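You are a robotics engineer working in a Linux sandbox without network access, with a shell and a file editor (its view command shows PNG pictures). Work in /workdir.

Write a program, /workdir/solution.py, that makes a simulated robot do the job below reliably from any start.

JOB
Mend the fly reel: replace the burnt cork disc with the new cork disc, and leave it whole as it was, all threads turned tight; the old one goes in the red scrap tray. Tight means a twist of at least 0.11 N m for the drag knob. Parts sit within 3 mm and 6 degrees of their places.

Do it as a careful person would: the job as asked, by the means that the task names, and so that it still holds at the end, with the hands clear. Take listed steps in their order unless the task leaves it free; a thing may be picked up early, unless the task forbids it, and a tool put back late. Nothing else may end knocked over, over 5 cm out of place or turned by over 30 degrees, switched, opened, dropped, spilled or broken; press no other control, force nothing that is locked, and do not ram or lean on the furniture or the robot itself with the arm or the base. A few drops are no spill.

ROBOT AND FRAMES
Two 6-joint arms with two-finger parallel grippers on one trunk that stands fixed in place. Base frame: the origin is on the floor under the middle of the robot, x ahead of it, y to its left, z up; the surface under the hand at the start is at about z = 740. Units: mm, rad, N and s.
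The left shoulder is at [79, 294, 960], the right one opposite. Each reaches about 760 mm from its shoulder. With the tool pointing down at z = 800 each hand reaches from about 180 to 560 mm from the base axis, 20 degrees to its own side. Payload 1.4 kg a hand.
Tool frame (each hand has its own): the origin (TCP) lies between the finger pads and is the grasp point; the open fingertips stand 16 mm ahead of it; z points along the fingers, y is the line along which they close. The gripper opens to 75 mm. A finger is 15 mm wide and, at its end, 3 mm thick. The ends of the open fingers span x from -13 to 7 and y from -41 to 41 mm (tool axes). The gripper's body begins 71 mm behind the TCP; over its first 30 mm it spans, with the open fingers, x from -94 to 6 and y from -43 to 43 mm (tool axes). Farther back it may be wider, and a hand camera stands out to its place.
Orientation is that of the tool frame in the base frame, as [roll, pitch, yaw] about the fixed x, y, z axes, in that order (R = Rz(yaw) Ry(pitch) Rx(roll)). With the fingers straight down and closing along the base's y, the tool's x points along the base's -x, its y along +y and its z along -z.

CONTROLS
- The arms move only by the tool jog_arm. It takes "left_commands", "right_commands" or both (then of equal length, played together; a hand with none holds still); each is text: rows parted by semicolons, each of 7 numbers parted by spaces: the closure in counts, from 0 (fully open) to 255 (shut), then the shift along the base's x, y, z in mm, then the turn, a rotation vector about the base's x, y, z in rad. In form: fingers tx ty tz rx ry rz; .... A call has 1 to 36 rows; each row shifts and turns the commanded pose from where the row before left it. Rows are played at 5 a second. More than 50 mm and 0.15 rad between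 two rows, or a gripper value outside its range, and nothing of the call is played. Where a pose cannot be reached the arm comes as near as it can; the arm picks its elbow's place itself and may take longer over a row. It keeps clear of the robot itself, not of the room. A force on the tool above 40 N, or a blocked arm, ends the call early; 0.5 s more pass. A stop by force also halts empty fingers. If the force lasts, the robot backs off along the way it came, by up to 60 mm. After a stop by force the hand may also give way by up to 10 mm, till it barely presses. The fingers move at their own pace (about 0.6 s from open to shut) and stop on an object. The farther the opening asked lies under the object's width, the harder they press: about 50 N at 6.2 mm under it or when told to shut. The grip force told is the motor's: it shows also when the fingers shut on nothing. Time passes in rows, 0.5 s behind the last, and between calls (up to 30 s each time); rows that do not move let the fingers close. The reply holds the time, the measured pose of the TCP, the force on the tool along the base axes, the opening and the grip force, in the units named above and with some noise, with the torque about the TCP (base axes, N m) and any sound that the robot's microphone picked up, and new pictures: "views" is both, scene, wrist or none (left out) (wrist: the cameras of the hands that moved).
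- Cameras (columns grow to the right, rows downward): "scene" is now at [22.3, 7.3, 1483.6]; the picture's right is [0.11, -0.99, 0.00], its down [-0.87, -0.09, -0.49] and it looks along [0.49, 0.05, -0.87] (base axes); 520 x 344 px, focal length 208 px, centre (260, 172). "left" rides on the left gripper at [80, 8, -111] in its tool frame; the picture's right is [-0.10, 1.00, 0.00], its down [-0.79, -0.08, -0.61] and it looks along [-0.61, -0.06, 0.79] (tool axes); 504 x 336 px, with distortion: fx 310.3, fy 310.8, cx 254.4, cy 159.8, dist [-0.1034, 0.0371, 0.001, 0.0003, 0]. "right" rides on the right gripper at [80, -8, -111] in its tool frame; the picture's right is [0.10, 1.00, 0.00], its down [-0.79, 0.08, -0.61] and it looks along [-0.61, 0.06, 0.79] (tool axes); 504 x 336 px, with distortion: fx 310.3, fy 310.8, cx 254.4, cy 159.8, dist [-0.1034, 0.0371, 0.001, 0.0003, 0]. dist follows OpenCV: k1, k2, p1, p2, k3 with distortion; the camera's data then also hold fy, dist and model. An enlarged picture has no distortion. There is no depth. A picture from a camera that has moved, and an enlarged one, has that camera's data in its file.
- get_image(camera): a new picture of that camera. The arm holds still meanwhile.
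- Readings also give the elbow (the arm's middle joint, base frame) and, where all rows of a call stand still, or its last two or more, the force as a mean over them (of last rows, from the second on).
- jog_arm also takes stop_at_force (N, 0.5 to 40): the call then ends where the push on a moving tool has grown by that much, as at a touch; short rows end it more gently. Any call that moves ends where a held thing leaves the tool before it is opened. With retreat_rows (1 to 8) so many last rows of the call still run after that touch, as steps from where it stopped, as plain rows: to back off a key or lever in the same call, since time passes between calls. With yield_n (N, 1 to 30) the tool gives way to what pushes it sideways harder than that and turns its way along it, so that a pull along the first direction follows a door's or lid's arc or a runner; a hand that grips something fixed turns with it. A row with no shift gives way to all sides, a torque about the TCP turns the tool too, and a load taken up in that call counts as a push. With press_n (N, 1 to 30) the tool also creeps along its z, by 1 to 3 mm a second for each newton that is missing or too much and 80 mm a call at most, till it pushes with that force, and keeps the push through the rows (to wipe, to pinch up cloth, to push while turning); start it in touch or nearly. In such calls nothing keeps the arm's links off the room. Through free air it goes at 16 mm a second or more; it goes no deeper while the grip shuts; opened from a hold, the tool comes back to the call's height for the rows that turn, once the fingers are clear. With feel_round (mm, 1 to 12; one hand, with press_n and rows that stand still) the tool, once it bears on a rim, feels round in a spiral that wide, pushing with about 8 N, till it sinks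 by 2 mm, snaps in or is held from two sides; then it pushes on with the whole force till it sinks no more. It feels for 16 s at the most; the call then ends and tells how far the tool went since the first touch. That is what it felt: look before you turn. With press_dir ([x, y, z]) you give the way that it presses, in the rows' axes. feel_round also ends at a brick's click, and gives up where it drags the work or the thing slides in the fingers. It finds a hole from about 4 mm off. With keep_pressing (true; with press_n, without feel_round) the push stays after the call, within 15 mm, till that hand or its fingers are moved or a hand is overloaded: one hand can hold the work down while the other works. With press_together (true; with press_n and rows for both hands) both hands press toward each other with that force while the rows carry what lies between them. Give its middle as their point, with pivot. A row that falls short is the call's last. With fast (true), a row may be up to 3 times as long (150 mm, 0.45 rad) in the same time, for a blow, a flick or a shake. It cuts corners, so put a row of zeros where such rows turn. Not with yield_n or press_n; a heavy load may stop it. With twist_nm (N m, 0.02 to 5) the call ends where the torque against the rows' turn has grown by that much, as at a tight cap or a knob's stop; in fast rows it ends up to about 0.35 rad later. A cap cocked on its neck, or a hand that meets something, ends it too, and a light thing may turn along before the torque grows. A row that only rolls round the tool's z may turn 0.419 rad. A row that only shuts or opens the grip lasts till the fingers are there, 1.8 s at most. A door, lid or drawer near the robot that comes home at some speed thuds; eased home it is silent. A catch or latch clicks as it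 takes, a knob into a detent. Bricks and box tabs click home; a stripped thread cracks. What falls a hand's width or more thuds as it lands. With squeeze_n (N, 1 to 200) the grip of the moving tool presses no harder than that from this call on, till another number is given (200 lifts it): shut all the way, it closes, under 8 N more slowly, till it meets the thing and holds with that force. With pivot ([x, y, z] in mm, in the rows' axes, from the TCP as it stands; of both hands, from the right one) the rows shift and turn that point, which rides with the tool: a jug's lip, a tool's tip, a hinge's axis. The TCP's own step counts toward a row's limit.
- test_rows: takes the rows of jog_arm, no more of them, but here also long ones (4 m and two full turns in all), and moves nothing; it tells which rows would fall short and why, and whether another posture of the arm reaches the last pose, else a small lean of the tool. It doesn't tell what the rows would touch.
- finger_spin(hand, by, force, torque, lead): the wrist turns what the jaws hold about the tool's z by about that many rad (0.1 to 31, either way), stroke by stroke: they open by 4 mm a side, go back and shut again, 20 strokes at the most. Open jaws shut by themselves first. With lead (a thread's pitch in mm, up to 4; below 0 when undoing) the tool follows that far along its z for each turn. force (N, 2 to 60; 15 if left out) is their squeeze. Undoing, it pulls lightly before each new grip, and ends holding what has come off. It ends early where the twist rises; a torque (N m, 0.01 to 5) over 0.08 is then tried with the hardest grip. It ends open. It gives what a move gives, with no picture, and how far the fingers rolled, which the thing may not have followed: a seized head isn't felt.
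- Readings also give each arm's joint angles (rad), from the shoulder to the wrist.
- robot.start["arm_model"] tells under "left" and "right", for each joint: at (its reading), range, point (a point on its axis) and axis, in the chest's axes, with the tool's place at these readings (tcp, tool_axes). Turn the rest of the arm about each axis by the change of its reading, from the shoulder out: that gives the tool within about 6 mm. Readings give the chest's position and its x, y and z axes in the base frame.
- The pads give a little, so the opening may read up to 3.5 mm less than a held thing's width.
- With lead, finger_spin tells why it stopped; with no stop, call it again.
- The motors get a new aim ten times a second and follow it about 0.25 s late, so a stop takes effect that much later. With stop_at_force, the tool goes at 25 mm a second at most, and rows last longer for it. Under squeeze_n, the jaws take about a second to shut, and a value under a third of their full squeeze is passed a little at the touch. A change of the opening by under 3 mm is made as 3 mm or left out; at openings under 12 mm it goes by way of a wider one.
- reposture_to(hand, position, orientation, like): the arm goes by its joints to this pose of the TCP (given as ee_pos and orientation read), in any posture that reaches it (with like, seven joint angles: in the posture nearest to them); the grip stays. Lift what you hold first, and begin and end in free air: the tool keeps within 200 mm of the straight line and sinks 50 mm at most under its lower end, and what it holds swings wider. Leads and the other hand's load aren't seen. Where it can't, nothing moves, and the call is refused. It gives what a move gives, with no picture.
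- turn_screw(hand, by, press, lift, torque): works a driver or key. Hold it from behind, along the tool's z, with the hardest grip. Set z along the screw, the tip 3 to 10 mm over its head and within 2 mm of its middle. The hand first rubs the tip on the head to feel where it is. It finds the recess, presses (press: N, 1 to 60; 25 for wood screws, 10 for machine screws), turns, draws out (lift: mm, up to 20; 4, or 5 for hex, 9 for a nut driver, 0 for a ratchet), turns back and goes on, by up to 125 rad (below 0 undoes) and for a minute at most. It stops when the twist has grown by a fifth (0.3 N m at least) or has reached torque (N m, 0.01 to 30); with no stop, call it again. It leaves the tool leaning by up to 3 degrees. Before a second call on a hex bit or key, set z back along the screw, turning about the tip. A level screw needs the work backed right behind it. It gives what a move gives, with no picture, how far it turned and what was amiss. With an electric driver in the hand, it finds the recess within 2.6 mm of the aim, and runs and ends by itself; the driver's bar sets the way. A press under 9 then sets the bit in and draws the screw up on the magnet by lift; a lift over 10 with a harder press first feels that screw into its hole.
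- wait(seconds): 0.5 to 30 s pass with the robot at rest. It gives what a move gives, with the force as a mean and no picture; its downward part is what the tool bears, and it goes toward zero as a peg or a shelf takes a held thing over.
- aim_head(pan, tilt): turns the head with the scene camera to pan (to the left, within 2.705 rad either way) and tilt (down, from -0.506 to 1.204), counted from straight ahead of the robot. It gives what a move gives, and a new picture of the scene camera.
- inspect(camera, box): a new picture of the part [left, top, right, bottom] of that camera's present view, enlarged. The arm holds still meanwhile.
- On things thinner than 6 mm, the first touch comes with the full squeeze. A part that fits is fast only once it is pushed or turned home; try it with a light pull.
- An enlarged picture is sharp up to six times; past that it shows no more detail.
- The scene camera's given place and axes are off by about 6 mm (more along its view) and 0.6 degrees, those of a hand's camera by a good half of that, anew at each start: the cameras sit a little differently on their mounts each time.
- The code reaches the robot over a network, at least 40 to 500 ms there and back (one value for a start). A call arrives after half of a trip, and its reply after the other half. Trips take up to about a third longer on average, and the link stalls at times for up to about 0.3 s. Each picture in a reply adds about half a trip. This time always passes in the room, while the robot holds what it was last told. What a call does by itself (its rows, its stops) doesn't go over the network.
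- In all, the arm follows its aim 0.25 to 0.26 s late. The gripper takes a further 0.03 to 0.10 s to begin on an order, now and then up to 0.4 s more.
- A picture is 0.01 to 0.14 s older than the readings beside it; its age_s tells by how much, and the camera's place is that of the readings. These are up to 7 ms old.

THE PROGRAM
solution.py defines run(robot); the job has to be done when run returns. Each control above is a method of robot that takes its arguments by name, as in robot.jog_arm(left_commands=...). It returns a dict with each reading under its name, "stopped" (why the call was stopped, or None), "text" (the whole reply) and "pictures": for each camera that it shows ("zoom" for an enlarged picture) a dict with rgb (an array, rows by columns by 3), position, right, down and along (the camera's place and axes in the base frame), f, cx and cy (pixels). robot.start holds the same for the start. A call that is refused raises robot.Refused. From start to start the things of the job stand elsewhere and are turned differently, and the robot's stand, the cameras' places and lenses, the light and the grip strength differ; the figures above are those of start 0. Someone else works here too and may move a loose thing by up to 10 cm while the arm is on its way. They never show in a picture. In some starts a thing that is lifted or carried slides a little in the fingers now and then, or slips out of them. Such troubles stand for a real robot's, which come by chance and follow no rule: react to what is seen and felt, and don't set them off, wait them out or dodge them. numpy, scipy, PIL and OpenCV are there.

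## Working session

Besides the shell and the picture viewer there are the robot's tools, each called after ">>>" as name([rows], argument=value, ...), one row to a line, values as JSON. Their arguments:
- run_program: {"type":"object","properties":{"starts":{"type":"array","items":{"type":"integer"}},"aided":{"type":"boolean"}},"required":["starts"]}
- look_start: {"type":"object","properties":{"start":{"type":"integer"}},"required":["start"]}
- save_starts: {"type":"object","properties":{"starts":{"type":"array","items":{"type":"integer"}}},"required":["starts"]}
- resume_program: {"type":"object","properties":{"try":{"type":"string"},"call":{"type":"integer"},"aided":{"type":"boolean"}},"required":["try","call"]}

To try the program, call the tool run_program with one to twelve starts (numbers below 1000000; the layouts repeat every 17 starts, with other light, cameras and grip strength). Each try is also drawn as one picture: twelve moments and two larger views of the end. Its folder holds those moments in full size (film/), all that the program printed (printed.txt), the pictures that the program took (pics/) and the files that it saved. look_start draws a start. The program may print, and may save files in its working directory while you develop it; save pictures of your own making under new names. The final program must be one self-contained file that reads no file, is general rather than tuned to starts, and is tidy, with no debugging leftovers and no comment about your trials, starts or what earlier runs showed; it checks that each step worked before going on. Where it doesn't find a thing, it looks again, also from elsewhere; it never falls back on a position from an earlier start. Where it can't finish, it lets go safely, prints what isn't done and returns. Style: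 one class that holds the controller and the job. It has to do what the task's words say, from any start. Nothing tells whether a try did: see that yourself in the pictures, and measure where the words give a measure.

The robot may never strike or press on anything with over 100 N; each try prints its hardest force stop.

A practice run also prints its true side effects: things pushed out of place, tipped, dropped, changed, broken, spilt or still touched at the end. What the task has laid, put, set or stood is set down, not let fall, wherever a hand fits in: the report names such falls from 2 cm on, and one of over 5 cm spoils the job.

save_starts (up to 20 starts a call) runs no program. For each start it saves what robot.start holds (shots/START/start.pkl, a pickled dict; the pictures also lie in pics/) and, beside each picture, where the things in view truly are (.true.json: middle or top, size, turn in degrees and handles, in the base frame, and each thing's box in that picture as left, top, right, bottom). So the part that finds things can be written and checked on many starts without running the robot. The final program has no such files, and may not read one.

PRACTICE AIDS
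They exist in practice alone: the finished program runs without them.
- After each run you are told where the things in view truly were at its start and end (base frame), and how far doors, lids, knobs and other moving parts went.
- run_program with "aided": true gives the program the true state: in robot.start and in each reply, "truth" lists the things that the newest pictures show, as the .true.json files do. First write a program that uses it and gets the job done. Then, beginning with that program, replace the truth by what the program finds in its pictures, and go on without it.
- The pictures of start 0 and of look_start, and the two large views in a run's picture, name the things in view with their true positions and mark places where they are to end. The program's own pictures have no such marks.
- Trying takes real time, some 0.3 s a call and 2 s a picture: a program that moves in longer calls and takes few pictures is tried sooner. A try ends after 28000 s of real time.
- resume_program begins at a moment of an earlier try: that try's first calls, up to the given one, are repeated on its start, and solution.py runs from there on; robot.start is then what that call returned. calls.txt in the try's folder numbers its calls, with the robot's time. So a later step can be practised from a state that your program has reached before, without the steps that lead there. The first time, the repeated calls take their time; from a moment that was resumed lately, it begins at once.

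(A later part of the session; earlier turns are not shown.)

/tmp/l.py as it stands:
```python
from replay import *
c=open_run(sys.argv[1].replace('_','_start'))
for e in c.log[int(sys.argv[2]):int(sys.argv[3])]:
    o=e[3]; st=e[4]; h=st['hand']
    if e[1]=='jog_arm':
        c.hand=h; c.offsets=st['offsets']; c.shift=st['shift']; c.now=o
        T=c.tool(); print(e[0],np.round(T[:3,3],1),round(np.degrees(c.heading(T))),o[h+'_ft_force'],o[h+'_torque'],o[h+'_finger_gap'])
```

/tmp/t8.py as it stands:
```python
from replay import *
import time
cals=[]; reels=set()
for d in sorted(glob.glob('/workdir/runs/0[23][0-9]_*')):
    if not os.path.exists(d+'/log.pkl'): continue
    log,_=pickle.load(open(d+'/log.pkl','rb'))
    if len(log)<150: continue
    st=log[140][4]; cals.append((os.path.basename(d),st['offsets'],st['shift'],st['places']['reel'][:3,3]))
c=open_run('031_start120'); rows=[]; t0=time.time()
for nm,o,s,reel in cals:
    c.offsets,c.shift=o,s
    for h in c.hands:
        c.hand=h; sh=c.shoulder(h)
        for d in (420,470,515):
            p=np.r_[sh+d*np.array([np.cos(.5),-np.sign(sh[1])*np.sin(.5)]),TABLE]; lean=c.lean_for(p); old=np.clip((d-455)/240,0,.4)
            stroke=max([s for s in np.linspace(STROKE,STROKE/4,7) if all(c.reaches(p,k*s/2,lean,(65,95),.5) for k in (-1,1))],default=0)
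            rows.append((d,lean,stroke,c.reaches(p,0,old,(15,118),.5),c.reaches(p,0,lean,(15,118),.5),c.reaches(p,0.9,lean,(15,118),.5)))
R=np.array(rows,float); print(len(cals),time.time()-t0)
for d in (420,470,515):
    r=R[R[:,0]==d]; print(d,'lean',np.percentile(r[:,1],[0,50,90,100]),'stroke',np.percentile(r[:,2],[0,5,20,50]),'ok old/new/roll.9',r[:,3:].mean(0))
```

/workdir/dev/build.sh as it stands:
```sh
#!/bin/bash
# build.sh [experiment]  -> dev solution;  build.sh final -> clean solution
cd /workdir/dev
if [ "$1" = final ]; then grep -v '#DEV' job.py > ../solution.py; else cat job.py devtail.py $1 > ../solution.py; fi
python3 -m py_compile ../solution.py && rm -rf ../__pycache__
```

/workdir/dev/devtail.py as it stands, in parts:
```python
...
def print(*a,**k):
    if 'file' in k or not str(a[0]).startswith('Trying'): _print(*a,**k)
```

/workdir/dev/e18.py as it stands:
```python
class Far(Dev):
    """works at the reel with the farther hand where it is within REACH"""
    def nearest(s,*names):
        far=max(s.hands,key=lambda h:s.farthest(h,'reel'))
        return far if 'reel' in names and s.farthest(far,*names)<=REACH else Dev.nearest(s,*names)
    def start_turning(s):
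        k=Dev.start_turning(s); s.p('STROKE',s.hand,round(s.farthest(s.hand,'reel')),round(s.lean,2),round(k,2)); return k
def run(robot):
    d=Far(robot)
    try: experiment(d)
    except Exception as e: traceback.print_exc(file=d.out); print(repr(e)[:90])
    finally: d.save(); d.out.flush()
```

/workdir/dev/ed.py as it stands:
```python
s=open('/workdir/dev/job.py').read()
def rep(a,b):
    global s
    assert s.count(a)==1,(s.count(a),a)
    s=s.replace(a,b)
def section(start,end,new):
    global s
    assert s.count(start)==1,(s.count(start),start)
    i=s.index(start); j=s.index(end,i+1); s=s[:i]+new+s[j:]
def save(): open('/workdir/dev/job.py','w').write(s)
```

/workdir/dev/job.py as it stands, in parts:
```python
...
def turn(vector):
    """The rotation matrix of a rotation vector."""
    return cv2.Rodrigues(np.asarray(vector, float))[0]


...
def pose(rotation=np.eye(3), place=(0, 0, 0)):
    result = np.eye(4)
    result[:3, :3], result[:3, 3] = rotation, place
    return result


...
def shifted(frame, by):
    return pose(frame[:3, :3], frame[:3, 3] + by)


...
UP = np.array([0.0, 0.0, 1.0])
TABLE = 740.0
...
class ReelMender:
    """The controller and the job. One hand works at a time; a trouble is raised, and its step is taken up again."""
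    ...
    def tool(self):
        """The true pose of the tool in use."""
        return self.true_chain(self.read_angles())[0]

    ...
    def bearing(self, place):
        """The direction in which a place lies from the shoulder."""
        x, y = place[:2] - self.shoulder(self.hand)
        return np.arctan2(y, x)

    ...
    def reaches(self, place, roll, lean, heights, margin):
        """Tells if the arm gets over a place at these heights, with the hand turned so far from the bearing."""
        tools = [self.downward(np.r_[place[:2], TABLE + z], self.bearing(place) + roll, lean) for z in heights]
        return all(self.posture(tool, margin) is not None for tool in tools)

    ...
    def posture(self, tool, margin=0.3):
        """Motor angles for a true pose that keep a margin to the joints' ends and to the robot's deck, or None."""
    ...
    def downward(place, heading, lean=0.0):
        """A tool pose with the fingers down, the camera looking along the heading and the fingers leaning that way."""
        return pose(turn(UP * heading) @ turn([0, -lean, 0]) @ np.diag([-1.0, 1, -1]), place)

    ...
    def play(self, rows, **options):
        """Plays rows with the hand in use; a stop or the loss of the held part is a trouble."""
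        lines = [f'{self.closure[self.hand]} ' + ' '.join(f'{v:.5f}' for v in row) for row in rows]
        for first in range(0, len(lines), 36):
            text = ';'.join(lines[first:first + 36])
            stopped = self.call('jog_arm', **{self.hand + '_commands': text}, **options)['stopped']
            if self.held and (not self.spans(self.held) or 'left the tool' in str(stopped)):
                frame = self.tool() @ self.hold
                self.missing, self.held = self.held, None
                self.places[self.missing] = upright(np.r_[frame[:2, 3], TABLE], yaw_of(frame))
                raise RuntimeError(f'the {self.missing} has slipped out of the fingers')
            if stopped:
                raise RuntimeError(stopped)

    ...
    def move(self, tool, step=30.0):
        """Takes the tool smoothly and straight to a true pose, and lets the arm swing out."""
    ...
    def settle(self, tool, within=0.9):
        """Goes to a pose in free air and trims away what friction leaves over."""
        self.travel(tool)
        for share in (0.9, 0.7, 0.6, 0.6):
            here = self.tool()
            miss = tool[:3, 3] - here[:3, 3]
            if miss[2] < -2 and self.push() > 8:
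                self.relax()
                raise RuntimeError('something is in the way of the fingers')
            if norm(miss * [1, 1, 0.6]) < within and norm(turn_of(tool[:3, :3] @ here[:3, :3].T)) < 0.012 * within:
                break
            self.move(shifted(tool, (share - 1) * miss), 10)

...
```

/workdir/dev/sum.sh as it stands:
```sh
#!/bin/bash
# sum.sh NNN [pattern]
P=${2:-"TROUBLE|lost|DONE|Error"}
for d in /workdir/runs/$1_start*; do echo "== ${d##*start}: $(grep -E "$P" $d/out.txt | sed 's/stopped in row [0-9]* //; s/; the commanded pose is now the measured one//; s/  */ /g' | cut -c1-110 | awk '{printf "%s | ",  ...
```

```bash
cd /workdir && dev/sum.sh 032 "STROKE|DONE|TROUBLE|LEANING|Error|BLOCK" | sed 's/TROUBLE RuntimeError//g; s/has slipped out of the fingers/slip/g; s/something is in the way of the fingers/INWAY/g; s/LEANING \([a-z ]*[0-9.]*\) [^|]*|/LEAN \1 |/g' | cut -c1-600; for d in runs/032_start*; do grep -E "TIGHT" $d/out.txt | tail -n 4 | awk '{printf "%s/%s ", $3, $4}'; echo; done
```

```text
== 109: 61 STROKE left 512 0.24 3.4 | 442 ('the plate is no longer where it was') | 552 STROKE left 468 0.06 3.4 | 738 DONE | 
== 115: 61 STROKE left 500 0.16 3.4 | 179 ('INWAY') | 185 STROKE left 489 0.12 3.4 | 251 ('the knob is not to be seen on the spindle') | 256 STROKE left 484 0.1 3.4 | 264 ('the knob is not to be seen on the spindle') | 270 STROKE left 484 0.1 3.4 | 279 ('the knob is not to be seen on the spindle') | 285 STROKE left 483 0.1 3.4 | 292 ('the knob is not to be seen on the spindle') | 297 STROKE left 483 0.1 3.4 | 306 ('the knob is not to be seen on the spindle') | 311 STROKE left 483 0.1 3.4 | 318 ('the knob is not to be seen on the spindle') | 323 STROKE left 484 0.1 3.4 | 330 ('the knob is not t
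== 116: 61 STROKE left 492 0.08 3.4 | 208 ('the reel is no longer where it was') | 215 STROKE left 477 0.02 3.4 | 497 STROKE left 475 0.02 3.4 | 693 DONE | 
== 117: 61 STROKE left 483 0.2 3.4 | 293 ('the knob is still on its thread') | 297 STROKE left 461 0.12 3.4 | 588 STROKE left 458 0.1 3.4 | 772 DONE | 
== 118: 61 STROKE left 466 0.04 3.4 | 374 ('the plate is no longer where it was') | 484 STROKE left 467 0.04 3.4 | 658 DONE | 
== 126: 60 STROKE right 457 0.0 3.4 | 495 STROKE right 453 0.0 3.4 | 665 DONE | 
== 132: 61 STROKE left 499 0.16 3.4 | 137 ('INWAY') | 143 STROKE left 488 0.12 3.4 | 213 ('(left hand): the force on the tool passed its limit at 40 N (the readings are from a | 214 ('the left hand does not reach [416. -45. 834.]') | 215 ('the left hand does not reach [417. -47. 834.]') | 216 ('the left hand does not reach [416. -46. 834.]') | 217 ('the left hand does not reach [416. -46. 834.]') | 218 ('the left hand does not reach [417. -47. 834.]') | 219 ('the left hand does not reach [417. -47. 834.]') | 220 ('the left hand does not reach [417. -47. 834.]') | 221 ('the left hand does not r
== 134: 61 STROKE left 504 0.2 3.4 | 534 STROKE left 476 0.08 3.4 | 711 DONE | 
1.8/0.31 1.6/0.22 1.0/0.15 13.3/0.28 

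0.5/0.09 1.3/0.14 3.4/0.24 11.4/0.25 
0.9/0.07 0.9/0.17 1.8/0.3 14.2/0.28 
0.2/0.08 1.3/0.13 1.8/0.23 6.5/0.26 
0.1/0.11 1.3/0.17 2.1/0.19 5.2/0.27 

0.3/0.08 0.9/0.17 2.1/0.25 12.1/0.26 
```

```bash
cd /workdir/dev && awk '$1>=61 && $1<=215' ../runs/032_start132/out.txt | grep -E "turned|truth|TROUBLE|STOP" | sed 's/reel //g; s/drag //; s/  */ /g' | cut -c1-175 | head -34; PYTHONPATH=.:$PYTHONPATH python3 /tmp/l.py 032_132 205 215
```

```text
75 truth [('frame', [417.0, -59.0, 769.0], -101.0, 0), ('spool', [412.0, -58.0, 771.0], -101.0, 0), ('knob', [412.0, -58.0, 797.0], -101.0, 0)]
77 turned t 135.5 [404.76 -58.13 806.5 ] [ 1.11 -8.77 50.63] F [1.3, -2.4, 12.2] T [0.14, 0.1, 0.0] gap 26.2 52.2
95 truth [('frame', [415.0, -55.0, 769.0], -104.0, 0), ('spool', [409.0, -54.0, 771.0], -104.0, 0), ('knob', [409.0, -54.0, 797.0], 79.0, 0)]
97 turned t 177.2 [402.89 -53.17 803.76] [ 0.94 -8.65 50.99] F [0.2, -1.0, 11.9] T [0.16, 0.2, -0.01] gap 26.2 52.2
113 truth [('frame', [413.0, -50.0, 769.0], -108.0, 0), ('spool', [407.0, -49.0, 771.0], -116.0, 0), ('knob', [407.0, -49.0, 798.0], -94.0, 0)]
115 turned t 214.8 [400.98 -47.36 806.23] [ 1.47 -8.87 50.95] F [-2.0, 1.0, 11.7] T [-0.18, -0.14, -0.03] gap 26.2 51.6
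127 truth [('frame', [411.0, -45.0, 769.0], -113.0, 0), ('spool', [405.0, -43.0, 771.0], -125.0, 0), ('knob', [406.0, -43.0, 798.0], 77.0, 0)]
129 turned t 243.8 [400.38 -41.89 807.38] [ 1.99 -8.48 51.46] F [-1.5, 0.0, 10.0] T [-0.27, -0.29, -0.06] gap 26.5 51.4
137 TROUBLE RuntimeError('something is in the way of the fingers')
164 truth [('frame', [416.0, -47.0, 769.0], -112.0, 0), ('spool', [411.0, -45.0, 771.0], -145.0, 0), ('knob', [410.0, -45.0, 799.0], -104.0, 0)]
166 turned t 319.7 [405.18 -43.53 806.74] [ 1.18 -6.94 51.65] F [-0.8, 0.1, 11.9] T [0.03, 0.02, -0.06] gap 26.2 52.1
189 truth [('frame', [417.0, -44.0, 769.0], -115.0, 0), ('spool', [412.0, -42.0, 771.0], -151.0, 0), ('knob', [412.0, -42.0, 799.0], 56.0, 0)]
191 turned t 368.4 [405.41 -40.84 803.77] [-0.11 -7.52 52.2 ] F [1.2, -2.0, 12.1] T [0.34, 0.21, -0.02] gap 26.5 52.2
205 truth [('frame', [418.0, -43.0, 769.0], -115.0, 0), ('spool', [413.0, -41.0, 771.0], -154.0, 0), ('knob', [413.0, -41.0, 800.0], -115.0, 0)]
207 turned t 403.3 [407.13 -38.54 808.52] [ 0.87 -7.24 52.56] F [-1.5, 0.6, 12.0] T [0.03, 0.01, -0.03] gap 26.9 52.2
213 STOP jog_arm stopped in row 5 (left hand): the force on the tool passed its limit at 40 N (the readings are from after the stop); the commanded pose is now the measured on
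213 TROUBLE RuntimeError('stopped in row 5 (left hand): the force on the tool passed its limit at 40 N (the readings are from after the stop); the commanded pose is now the me
214 TROUBLE RuntimeError('the left hand does not reach [416. -45. 834.]')
215 TROUBLE RuntimeError('the left hand does not reach [417. -47. 834.]')
206 [409.  -38.7 812.6] -142 [-0.8, 0.5, -0.1] [0.0, -0.08, 0.0] 26.9
207 [407.1 -38.5 808.5] 53 [-1.5, 0.6, 12.0] [0.03, 0.01, -0.03] 26.9
208 [408.3 -40.  812.7] 53 [8.4, -6.9, -1.0] [0.03, 0.03, -0.02] 26.9
209 [407.3 -39.4 812.2] 53 [0.9, -0.7, -0.5] [-0.01, -0.04, -0.02] 37.7
210 [407.3 -39.4 812.2] 53 [0.2, -1.7, -0.1] [-0.01, -0.02, 0.01] 37.7
211 [426.7 -56.5 809.8] -35 [-5.2, 5.1, -0.9] [-0.59, -0.52, -0.05] 37.7
212 [415.7 -45.6 794.9] -35 [-22.6, 21.1, -6.2] [-0.55, -0.46, 0.01] 37.7
213 [416.6 -46.3 793. ] -40 [-0.7, 1.2, 1.2] [-0.01, -0.07, -0.04] 37.7
214 [415.9 -45.4 793.6] -40 [-13.9, 14.0, 0.9] [-0.19, -0.22, -0.01] 49.6
```

```bash
cd /workdir && cat > /tmp/p7.py <<'EOF'
import ed
R=ed.rep
R('''            if all(self.reaches(self.home[:3, 3], side * stroke / 2, self.lean, (65, 95), 0.5) for side in (-1, 1)):
                break
''','''            swing = ((-stroke / 2, self.lean), (0, self.lean * np.cos(stroke / 2)), (stroke / 2, self.lean))
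            if all(self.reaches(self.home[:3, 3], roll, lean, [80], 0.75) for roll, lean in swing):
                break
''')
R('''        """Takes the tool straight up until it is at least this high over the table."""
        start = self.tool()
        for _ in range(4):
            if self.tool()[2, 3] > TABLE + height - 4:
                break
            self.move(shifted(start, UP * (TABLE + height - start[2, 3])), step)
''','''        """Takes the tool straight up until it is at least this high over the table; it leans out if it has to."""
        start = self.tool()
        place, across = np.r_[start[:2, 3], TABLE + height], turn(UP * self.bearing(start[:3, 3]))[:, 1]
        goals = [pose(turn(-across * lean) @ start[:3, :3], place) for lean in (0, 0.1, 0.2, 0.3)]
        for _ in range(4):
            if self.tool()[2, 3] > TABLE + height - 4:
                break
            self.move(next((goal for goal in goals if self.posture(goal) is not None), goals[0]), step)
''')
ed.save()
EOF
cd dev && PYTHONPATH=.:$PYTHONPATH python3 /tmp/p7.py && sed -i 's/stroke=max(\[s for.*/stroke=max([s for s in np.linspace(STROKE,STROKE\/4,7) if all(c.reaches(p,r,l,[80],.75) for r,l in ((-s\/2,lean),(0,lean*np.cos(s\/2)),(s\/2,lean)))],default=0)/; s/(420,470,515)/(420,450,470,515)/g' /tmp/t8.py && PYTHONPATH=.:$PYTHONPATH timeout 560 python3 /tmp/t8.py; python3 - <<'EOF'
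from job import *
T=ReelMender.downward(np.array([400,0,800.]),0.3,0)
a=turn(UP*0.3)[:,1]
print(np.abs(turn(-a*0.2)@T[:3,:3]-ReelMender.downward(np.zeros(3),0.3,0.2)[:3,:3]).max())
EOF
cd .. && dev/build.sh e18.py
```

```text
98 31.40454912185669
420 lean [0. 0. 0. 0.] stroke [3.4 3.4 3.4 3.4] ok old/new/roll.9 [1. 1. 1.]
450 lean [0.   0.   0.04 0.08] stroke [2.12 2.44 3.4  3.4 ] ok old/new/roll.9 [0.94 1.   1.  ]
470 lean [0.   0.08 0.12 0.16] stroke [1.27 1.7  1.7  2.12] ok old/new/roll.9 [0.91 1.   1.  ]
515 lean [0.14 0.26 0.3  0.34] stroke [0.85 0.85 0.85 0.85] ok old/new/roll.9 [0.92 1.   0.97]
2.7755575615628914e-17
```

```bash
cd /workdir/dev && sed -i 's/roll, lean, \[80\], 0.75) for roll, lean in swing/roll, lean, [70], 0.65) for roll, lean in swing/' job.py && sed -i 's/\[80\],.75/[70],.65/' /tmp/t8.py && PYTHONPATH=.:$PYTHONPATH timeout 560 python3 /tmp/t8.py; cd .. && dev/build.sh e18.py
```

```text
98 34.127920389175415
420 lean [0. 0. 0. 0.] stroke [3.4 3.4 3.4 3.4] ok old/new/roll.9 [1. 1. 1.]
450 lean [0.   0.   0.04 0.08] stroke [2.98 3.4  3.4  3.4 ] ok old/new/roll.9 [0.94 1.   1.  ]
470 lean [0.   0.08 0.12 0.16] stroke [1.7  2.12 2.55 3.4 ] ok old/new/roll.9 [0.91 1.   1.  ]
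515 lean [0.14 0.26 0.3  0.34] stroke [1.27 1.27 1.27 1.27] ok old/new/roll.9 [0.92 1.   0.97]
```

>>> run_program(starts=[109,115,116,117,132,134], aided=true)

```text
start 109: the program ran to its end; ended at 929 s after 421 calls; force stops 0; side effects: none; picture: runs/033_start109/film.png
truly, at the start (base frame, mm): reel frame middle [438.0, -51.0, 769.0], turned -82.0 degrees; new cork disc middle [406.0, 234.0, 760.0], turned -70.0 degrees; reel spool middle [432.0, -52.0, 771.0], turned -82.0 degrees; drag knob middle [432.0, -52.0, 797.0], turned -82.0 degrees; red scrap tray top [458.0, -217.0, 744.0], turned 98.0 degrees; scrap tray middle [458.0, -217.0, 751.0], turned -82.0 degrees; reel service board middle [479.0, 216.0, 750.0], turned -70.0 degrees
truly, at the end (base frame, mm): reel frame middle [439.0, -42.0, 769.0], turned -81.0 degrees; new cork disc middle [406.0, 234.0, 760.0], turned -70.0 degrees; reel spool middle [433.0, -43.0, 771.0], turned -81.0 degrees; drag knob middle [435.0, -52.0, 801.0], turned 139.0 degrees; red scrap tray top [458.0, -217.0, 744.0], turned 98.0 degrees; scrap tray middle [458.0, -217.0, 751.0], turned -82.0 degrees; reel service board middle [479.0, 216.0, 750.0], turned -70.0 degrees
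Stopped because the knob is not to be seen on the spindle. Not done: take off the knob; take off the spool; take off the plate; lay the burnt cork in the tray; put on the new cork; put on the plate; put on the spool; put on the knob; tighten the knob.

start 115: the program ran to its end; ended at 1762 s after 825 calls; force stops 0; side effects: none; picture: runs/033_start115/film.png
truly, at the start (base frame, mm): reel frame middle [417.0, -59.0, 769.0], turned -101.0 degrees; new cork disc middle [408.0, 263.0, 760.0], turned -90.0 degrees; reel spool middle [412.0, -58.0, 771.0], turned -101.0 degrees; drag knob middle [412.0, -58.0, 797.0], turned -101.0 degrees; red scrap tray top [506.0, -217.0, 744.0], turned 110.0 degrees; scrap tray middle [506.0, -217.0, 751.0], turned -70.0 degrees; reel service board middle [469.0, 221.0, 750.0], turned -90.0 degrees; leaflet middle [707.0, -62.0, 873.0], turned -88.0 degrees
truly, at the end (base frame, mm): reel frame middle [402.0, -46.0, 769.0], turned -116.0 degrees; new cork disc middle [397.0, -44.0, 756.0], turned -148.0 degrees; reel spool middle [397.0, -44.0, 771.0], turned -116.0 degrees; drag knob middle [397.0, -43.0, 797.0], turned 94.0 degrees; burnt cork disc middle [504.0, -224.0, 748.0], turned -122.0 degrees; red scrap tray top [506.0, -222.0, 744.0], turned 110.0 degrees; reel service board middle [469.0, 221.0, 750.0], turned -91.0 degrees

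start 116: the program ran to its end; ended at 576 s after 303 calls; force stops 0; side effects: none; picture: runs/033_start116/film.png
truly, at the start (base frame, mm): reel frame middle [353.0, -81.0, 769.0], turned -43.0 degrees; new cork disc middle [347.0, 258.0, 760.0], turned -76.0 degrees; reel spool middle [349.0, -86.0, 771.0], turned -43.0 degrees; drag knob middle [349.0, -86.0, 797.0], turned -43.0 degrees; red scrap tray top [465.0, -281.0, 744.0], turned 88.0 degrees; scrap tray middle [465.0, -281.0, 751.0], turned -92.0 degrees; reel service board middle [418.0, 232.0, 750.0], turned -76.0 degrees; leaflet middle [666.0, -29.0, 873.0], turned -96.0 degrees
truly, at the end (base frame, mm): reel frame middle [353.0, -76.0, 769.0], turned -41.0 degrees; new cork disc middle [347.0, 258.0, 760.0], turned -76.0 degrees; reel spool middle [349.0, -81.0, 771.0], turned -41.0 degrees; drag knob middle [328.0, -113.0, 785.0], turned 8.0 degrees; red scrap tray top [465.0, -281.0, 744.0], turned 88.0 degrees; scrap tray middle [465.0, -281.0, 751.0], turned -92.0 degrees; reel service board middle [418.0, 232.0, 750.0], turned -76.0 degrees
Stopped because the knob is not to be seen on the spindle. Not done: take off the knob; take off the spool; take off the plate; lay the burnt cork in the tray; put on the new cork; put on the plate; put on the spool; put on the knob; tighten the knob.

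start 117: the program ran to its end; ended at 1698 s after 830 calls; force stops 0; side effects: none; picture: runs/033_start117/film.png
truly, at the start (base frame, mm): reel frame middle [347.0, -108.0, 769.0], turned -97.0 degrees; new cork disc middle [399.0, 263.0, 760.0], turned -90.0 degrees; reel spool middle [341.0, -108.0, 771.0], turned -97.0 degrees; drag knob middle [341.0, -108.0, 797.0], turned -97.0 degrees; red scrap tray top [495.0, -320.0, 744.0], turned 54.0 degrees; scrap tray middle [495.0, -320.0, 751.0], turned -126.0 degrees; reel service board middle [461.0, 221.0, 750.0], turned -90.0 degrees
truly, at the end (base frame, mm): reel frame middle [338.0, -91.0, 769.0], turned -115.0 degrees; new cork disc middle [333.0, -89.0, 756.0], turned -160.0 degrees; reel spool middle [333.0, -89.0, 771.0], turned -115.0 degrees; drag knob middle [333.0, -89.0, 797.0], turned 84.0 degrees; burnt cork disc middle [496.0, -324.0, 748.0], turned -137.0 degrees; red scrap tray top [495.0, -324.0, 744.0], turned 54.0 degrees; scrap tray middle [495.0, -324.0, 751.0], turned -126.0 degrees; reel service board middle [461.0, 221.0, 750.0], turned -90.0 degrees

start 132: the program ran to its end; ended at 1624 s after 857 calls; force stops 0; side effects: none; picture: runs/033_start132/film.png
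truly, at the start (base frame, mm): reel frame middle [417.0, -59.0, 769.0], turned -101.0 degrees; new cork disc middle [408.0, 263.0, 760.0], turned -90.0 degrees; reel spool middle [412.0, -58.0, 771.0], turned -101.0 degrees; drag knob middle [412.0, -58.0, 797.0], turned -101.0 degrees; red scrap tray top [506.0, -217.0, 744.0], turned 110.0 degrees; reel service board middle [470.0, 220.0, 750.0], turned -90.0 degrees; scrap tray middle [506.0, -217.0, 751.0], turned -70.0 degrees; leaflet middle [707.0, -62.0, 873.0], turned -88.0 degrees
truly, at the end (base frame, mm): reel frame middle [410.0, -49.0, 769.0], turned -118.0 degrees; new cork disc middle [405.0, -46.0, 756.0], turned -151.0 degrees; reel spool middle [405.0, -46.0, 771.0], turned -118.0 degrees; drag knob middle [404.0, -46.0, 797.0], turned 91.0 degrees; burnt cork disc middle [505.0, -219.0, 748.0], turned -123.0 degrees; red scrap tray top [506.0, -217.0, 744.0], turned 110.0 degrees; reel service board middle [469.0, 221.0, 750.0], turned -91.0 degrees

start 134: the program ran to its end; ended at 1628 s after 853 calls; force stops 0; side effects: none; picture: runs/033_start134/film.png
truly, at the start (base frame, mm): reel frame middle [347.0, -108.0, 769.0], turned -97.0 degrees; new cork disc middle [399.0, 263.0, 760.0], turned -90.0 degrees; reel spool middle [341.0, -108.0, 771.0], turned -97.0 degrees; drag knob middle [341.0, -108.0, 797.0], turned -97.0 degrees; red scrap tray top [495.0, -320.0, 744.0], turned 54.0 degrees; scrap tray middle [495.0, -320.0, 751.0], turned -126.0 degrees; reel service board middle [461.0, 221.0, 750.0], turned -90.0 degrees
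truly, at the end (base frame, mm): reel frame middle [334.0, -95.0, 769.0], turned -107.0 degrees; new cork disc middle [328.0, -93.0, 756.0], turned -151.0 degrees; reel spool middle [328.0, -93.0, 771.0], turned -108.0 degrees; drag knob middle [328.0, -93.0, 797.0], turned 102.0 degrees; burnt cork disc middle [496.0, -323.0, 748.0], turned -135.0 degrees; red scrap tray top [495.0, -321.0, 744.0], turned 54.0 degrees; scrap tray middle [495.0, -321.0, 751.0], turned -126.0 degrees; reel service board middle [461.0, 221.0, 750.0], turned -90.0 degrees
```

```bash
cd /workdir && dev/sum.sh 033 "STROKE|DONE|TROUBLE|LEANING|Error|BLOCK" | sed 's/TROUBLE RuntimeError//g; s/has slipped out of the fingers/slip/g; s/something is in the way of the fingers/INWAY/g; s/LEANING \([a-z ]*[0-9.]*\) [^|]*|/LEAN \1 |/g' | cut -c1-400; for d in runs/033_start*; do grep -E "TIGHT" $d/out.txt | tail -n 4 | awk '{printf "%s/%s ", $3, $4}'; echo; done
```

```text
== 109: 61 STROKE left 513 0.24 1.7 | 326 ('the knob is not to be seen on the spindle') | 331 STROKE left 508 0.22 1.7 | 338 ('the knob is not to be seen on the spindle') | 343 STROKE left 507 0.22 1.7 | 352 ('the knob is not to be seen on the spindle') | 357 STROKE left 508 0.22 1.7 | 365 ('the knob is not to be seen on the spindle') | 371 STROKE left 507 0.22 1.7 | 377 ('the knob is not to be se
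== 115: 61 STROKE left 500 0.16 1.7 | 589 STROKE left 486 0.12 2.55 | 822 DONE | 
== 116: 61 STROKE left 492 0.08 2.98 | 200 ('the knob is not to be seen on the spindle') | 205 STROKE left 489 0.08 3.4 | 220 ('the knob is not to be seen on the spindle') | 225 STROKE left 489 0.08 3.4 | 234 ('the knob is not to be seen on the spindle') | 239 STROKE left 489 0.08 3.4 | 245 ('the knob is not to be seen on the spindle') | 251 STROKE left 489 0.08 3.4 | 257 ('the knob is not to be s
== 117: 61 STROKE left 483 0.2 1.7 | 587 STROKE left 468 0.14 2.12 | 826 DONE | 
== 132: 61 STROKE left 499 0.16 1.7 | 520 BLOCKED | 605 STROKE left 492 0.14 2.12 | 854 DONE | 
== 134: 61 STROKE left 505 0.2 1.7 | 591 BLOCKED | 598 BLOCKED | 611 STROKE left 490 0.14 2.12 | 850 DONE | 

0.0/0.07 1.4/0.15 3.3/0.22 12.0/0.27 

0.6/0.1 1.2/0.2 2.0/0.27 14.3/0.3 
0.6/0.16 4.2/0.23 1.7/0.2 11.7/0.29 
0.4/0.08 0.6/0.13 1.6/0.2 8.3/0.35 
```

```bash
cd /workdir/dev && for a in "116 168 201" "109 290 327"; do set -- $a; awk -v a=$2 -v b=$3 '$1>=a && $1<=b' ../runs/033_start$1/out.txt | grep -E "turned|truth|TROUBLE|STOP|rise|gripped" | sed "s/reel //g; s/drag //; s/  */ /g; s/('frame'[^)]*), //" | cut -c1-150 | tail -n 13; done; PYTHONPATH=.:$PYTHONPATH python3 /tmp/l.py 033_116 185 201;  PYTHONPATH=.:$PYTHONPATH python3 /tmp/l.py 033_109 313 327
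```

```text
174 gripped t 338.4 [352.95 -88.73 813.8 ] [ 0.11 -4.79 -138.43] F [-0.1, -0.4, -0.4] T [0.01, 0.02, -0.03] gap 26.7 56.1
175 turned t 344.7 [349.9 -89.67 810.06] [ 1.44 -3.91 31.12] F [1.4, 0.2, 11.7] T [-0.23, -0.06, -0.05] gap 26.7 55.5
182 rise of knob 5.36 0.75
182 truth [('spool', [348.0, -81.0, 771.0], -41.0, 0), ('knob', [348.0, -81.0, 802.0], 26.0, 0)]
183 gripped t 359.3 [352.4 -90.05 814.16] [ -0.19 -4.84 -138.72] F [-0.6, 1.3, 0.0] T [-0.07, -0.03, 0.02] gap 26.2 56.0
184 turned t 365.7 [349.96 -90.63 810.31] [ 1.13 -4.43 31.1 ] F [1.1, -1.3, 11.0] T [-0.06, 0.15, -0.02] gap 26.2 55.6
192 rise of knob 5.82 0.85
192 truth [('spool', [349.0, -81.0, 771.0], -41.0, 0), ('knob', [349.0, -81.0, 803.0], -164.0, 0)]
193 gripped t 381.6 [353.22 -89.84 814.42] [ 0.23 -4.34 -138.85] F [-0.8, -0.5, -0.2] T [0.02, 0.02, 0.03] gap 26.7 56.3
194 turned t 388.0 [351.54 -89.65 810.71] [ 1.42 -4.7 30.78] F [0.8, -1.7, 12.2] T [-0.06, 0.02, -0.06] gap 26.7 55.9
200 rise of knob 3.03 0.2
200 truth [('spool', [349.0, -81.0, 771.0], -41.0, 0), ('knob', [328.0, -113.0, 785.0], 8.0, 180)]
200 TROUBLE RuntimeError('the knob is not to be seen on the spindle')
303 gripped t 676.5 [421.23 -53.83 815.81] [ -0.14 -13.97 -93.61] F [-1.8, 1.9, 0.3] T [0.02, -0.01, -0.02] gap 26.2 55.9
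304 turned t 681.4 [418.31 -55.61 813.11] [ 0.65 -13.52 3.12] F [-0.5, 0.4, 11.6] T [-0.13, -0.02, -0.02] gap 26.2 56.6
310 rise of knob 5.98 0.86
310 truth [('spool', [433.0, -43.0, 771.0], -80.0, 0), ('knob', [433.0, -43.0, 803.0], -13.0, 0)]
311 gripped t 695.7 [421.73 -53.63 816.7 ] [ -0.13 -14.09 -93.49] F [-0.5, 0.2, 0.6] T [0.0, -0.01, 0.03] gap 26.2 56.5
312 turned t 700.5 [418.92 -55.42 812.92] [ 0.77 -13.63 3. ] F [1.2, -1.2, 13.1] T [-0.09, 0.01, -0.05] gap 26.2 56.0
318 rise of knob 5.66 0.68
318 truth [('spool', [433.0, -43.0, 771.0], -80.0, 0), ('knob', [433.0, -43.0, 803.0], 83.0, 0)]
319 gripped t 714.7 [421.74 -52.52 816.92] [ -0.17 -13.69 -93.37] F [1.8, -2.0, 0.1] T [0.05, 0.03, 0.05] gap 26.7 55.4
320 turned t 719.6 [418.69 -54.92 814. ] [ 0.57 -13.36 3.41] F [0.6, -0.6, 10.9] T [-0.06, -0.03, -0.04] gap 26.7 55.7
326 rise of knob 8.83 0.24
326 truth [('spool', [433.0, -43.0, 771.0], -81.0, 0), ('knob', [435.0, -52.0, 801.0], 139.0, 61)]
326 TROUBLE RuntimeError('the knob is not to be seen on the spindle')
185 [351.6 -91.6 814.3] 32 [2.1, -2.5, -0.2] [-0.02, 0.07, 0.04] 26.2
186 [352.5 -92.9 813.6] 31 [-1.0, 0.6, -0.9] [0.01, -0.04, 0.0] 38.1
187 [352.5 -92.9 813.6] 31 [-0.2, 0.5, 0.1] [0.01, -0.02, -0.01] 38.1
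188 [352.2 -89.6 815.5] -138 [-1.5, 2.4, 0.4] [-0.02, 0.02, 0.02] 38.1
189 [352.1 -89.6 815.5] -138 [0.3, -0.3, 0.2] [0.01, -0.03, 0.07] 38.1
190 [352.5 -91.2 815.8] -138 [2.0, -1.1, 0.2] [-0.01, 0.0, 0.04] 38.1
191 [352.9 -90.2 814.4] -139 [0.6, -2.2, -0.4] [0.0, 0.03, 0.02] 38.1
193 [353.2 -89.8 814.4] -139 [-0.8, -0.5, -0.2] [0.02, 0.02, 0.03] 26.7
194 [351.5 -89.7 810.7] 31 [0.8, -1.7, 12.2] [-0.06, 0.02, -0.06] 26.7
195 [352.5 -92.5 817.6] 31 [-4.5, 6.2, -1.2] [0.05, 0.02, 0.02] 26.7
196 [353.2 -92.7 816.4] 31 [-0.1, 0.1, -0.6] [0.01, -0.03, -0.02] 37.5
197 [353.2 -92.7 816.4] 31 [1.4, 0.2, 0.0] [0.04, -0.06, 0.0] 37.5
198 [354.2 -90.2 813.8] -138 [1.8, -2.3, 0.2] [0.05, -0.01, 0.01] 37.5
199 [354.2 -90.2 813.7] -138 [1.7, -2.1, 1.2] [0.01, -0.05, 0.01] 37.5
313 [418.9 -56.7 816.2] 3 [7.1, -7.3, -0.8] [-0.06, 0.08, 0.03] 26.2
314 [419.5 -55.8 815.8] 4 [1.6, -1.0, -0.7] [-0.02, -0.01, -0.05] 38.3
315 [419.5 -55.8 815.8] 4 [1.7, -1.4, -0.9] [-0.02, 0.01, 0.01] 38.3
316 [423.1 -53.8 816.8] -93 [1.7, -2.0, 0.5] [-0.02, -0.01, 0.03] 38.3
317 [422.  -52.6 817. ] -93 [2.1, -2.3, -0.1] [0.03, 0.01, 0.01] 38.3
319 [421.7 -52.5 816.9] -93 [1.8, -2.0, 0.1] [0.05, 0.03, 0.05] 26.7
320 [418.7 -54.9 814. ] 4 [0.6, -0.6, 10.9] [-0.06, -0.03, -0.04] 26.7
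321 [420.7 -57.4 821.6] 4 [7.0, -6.4, 0.0] [0.02, 0.06, 0.07] 26.7
322 [421.8 -56.2 819.3] 4 [-0.7, 1.0, -0.7] [0.0, -0.03, 0.03] 37.8
323 [421.8 -56.2 819.4] 4 [0.0, 0.0, 0.3] [0.0, -0.01, 0.04] 37.8
324 [421.  -51.6 814.2] -93 [2.1, -1.6, 0.4] [0.01, 0.01, 0.0] 37.8
325 [421.7 -52.6 816.6] -93 [2.1, -2.0, -0.9] [0.02, -0.01, 0.01] 37.8
```

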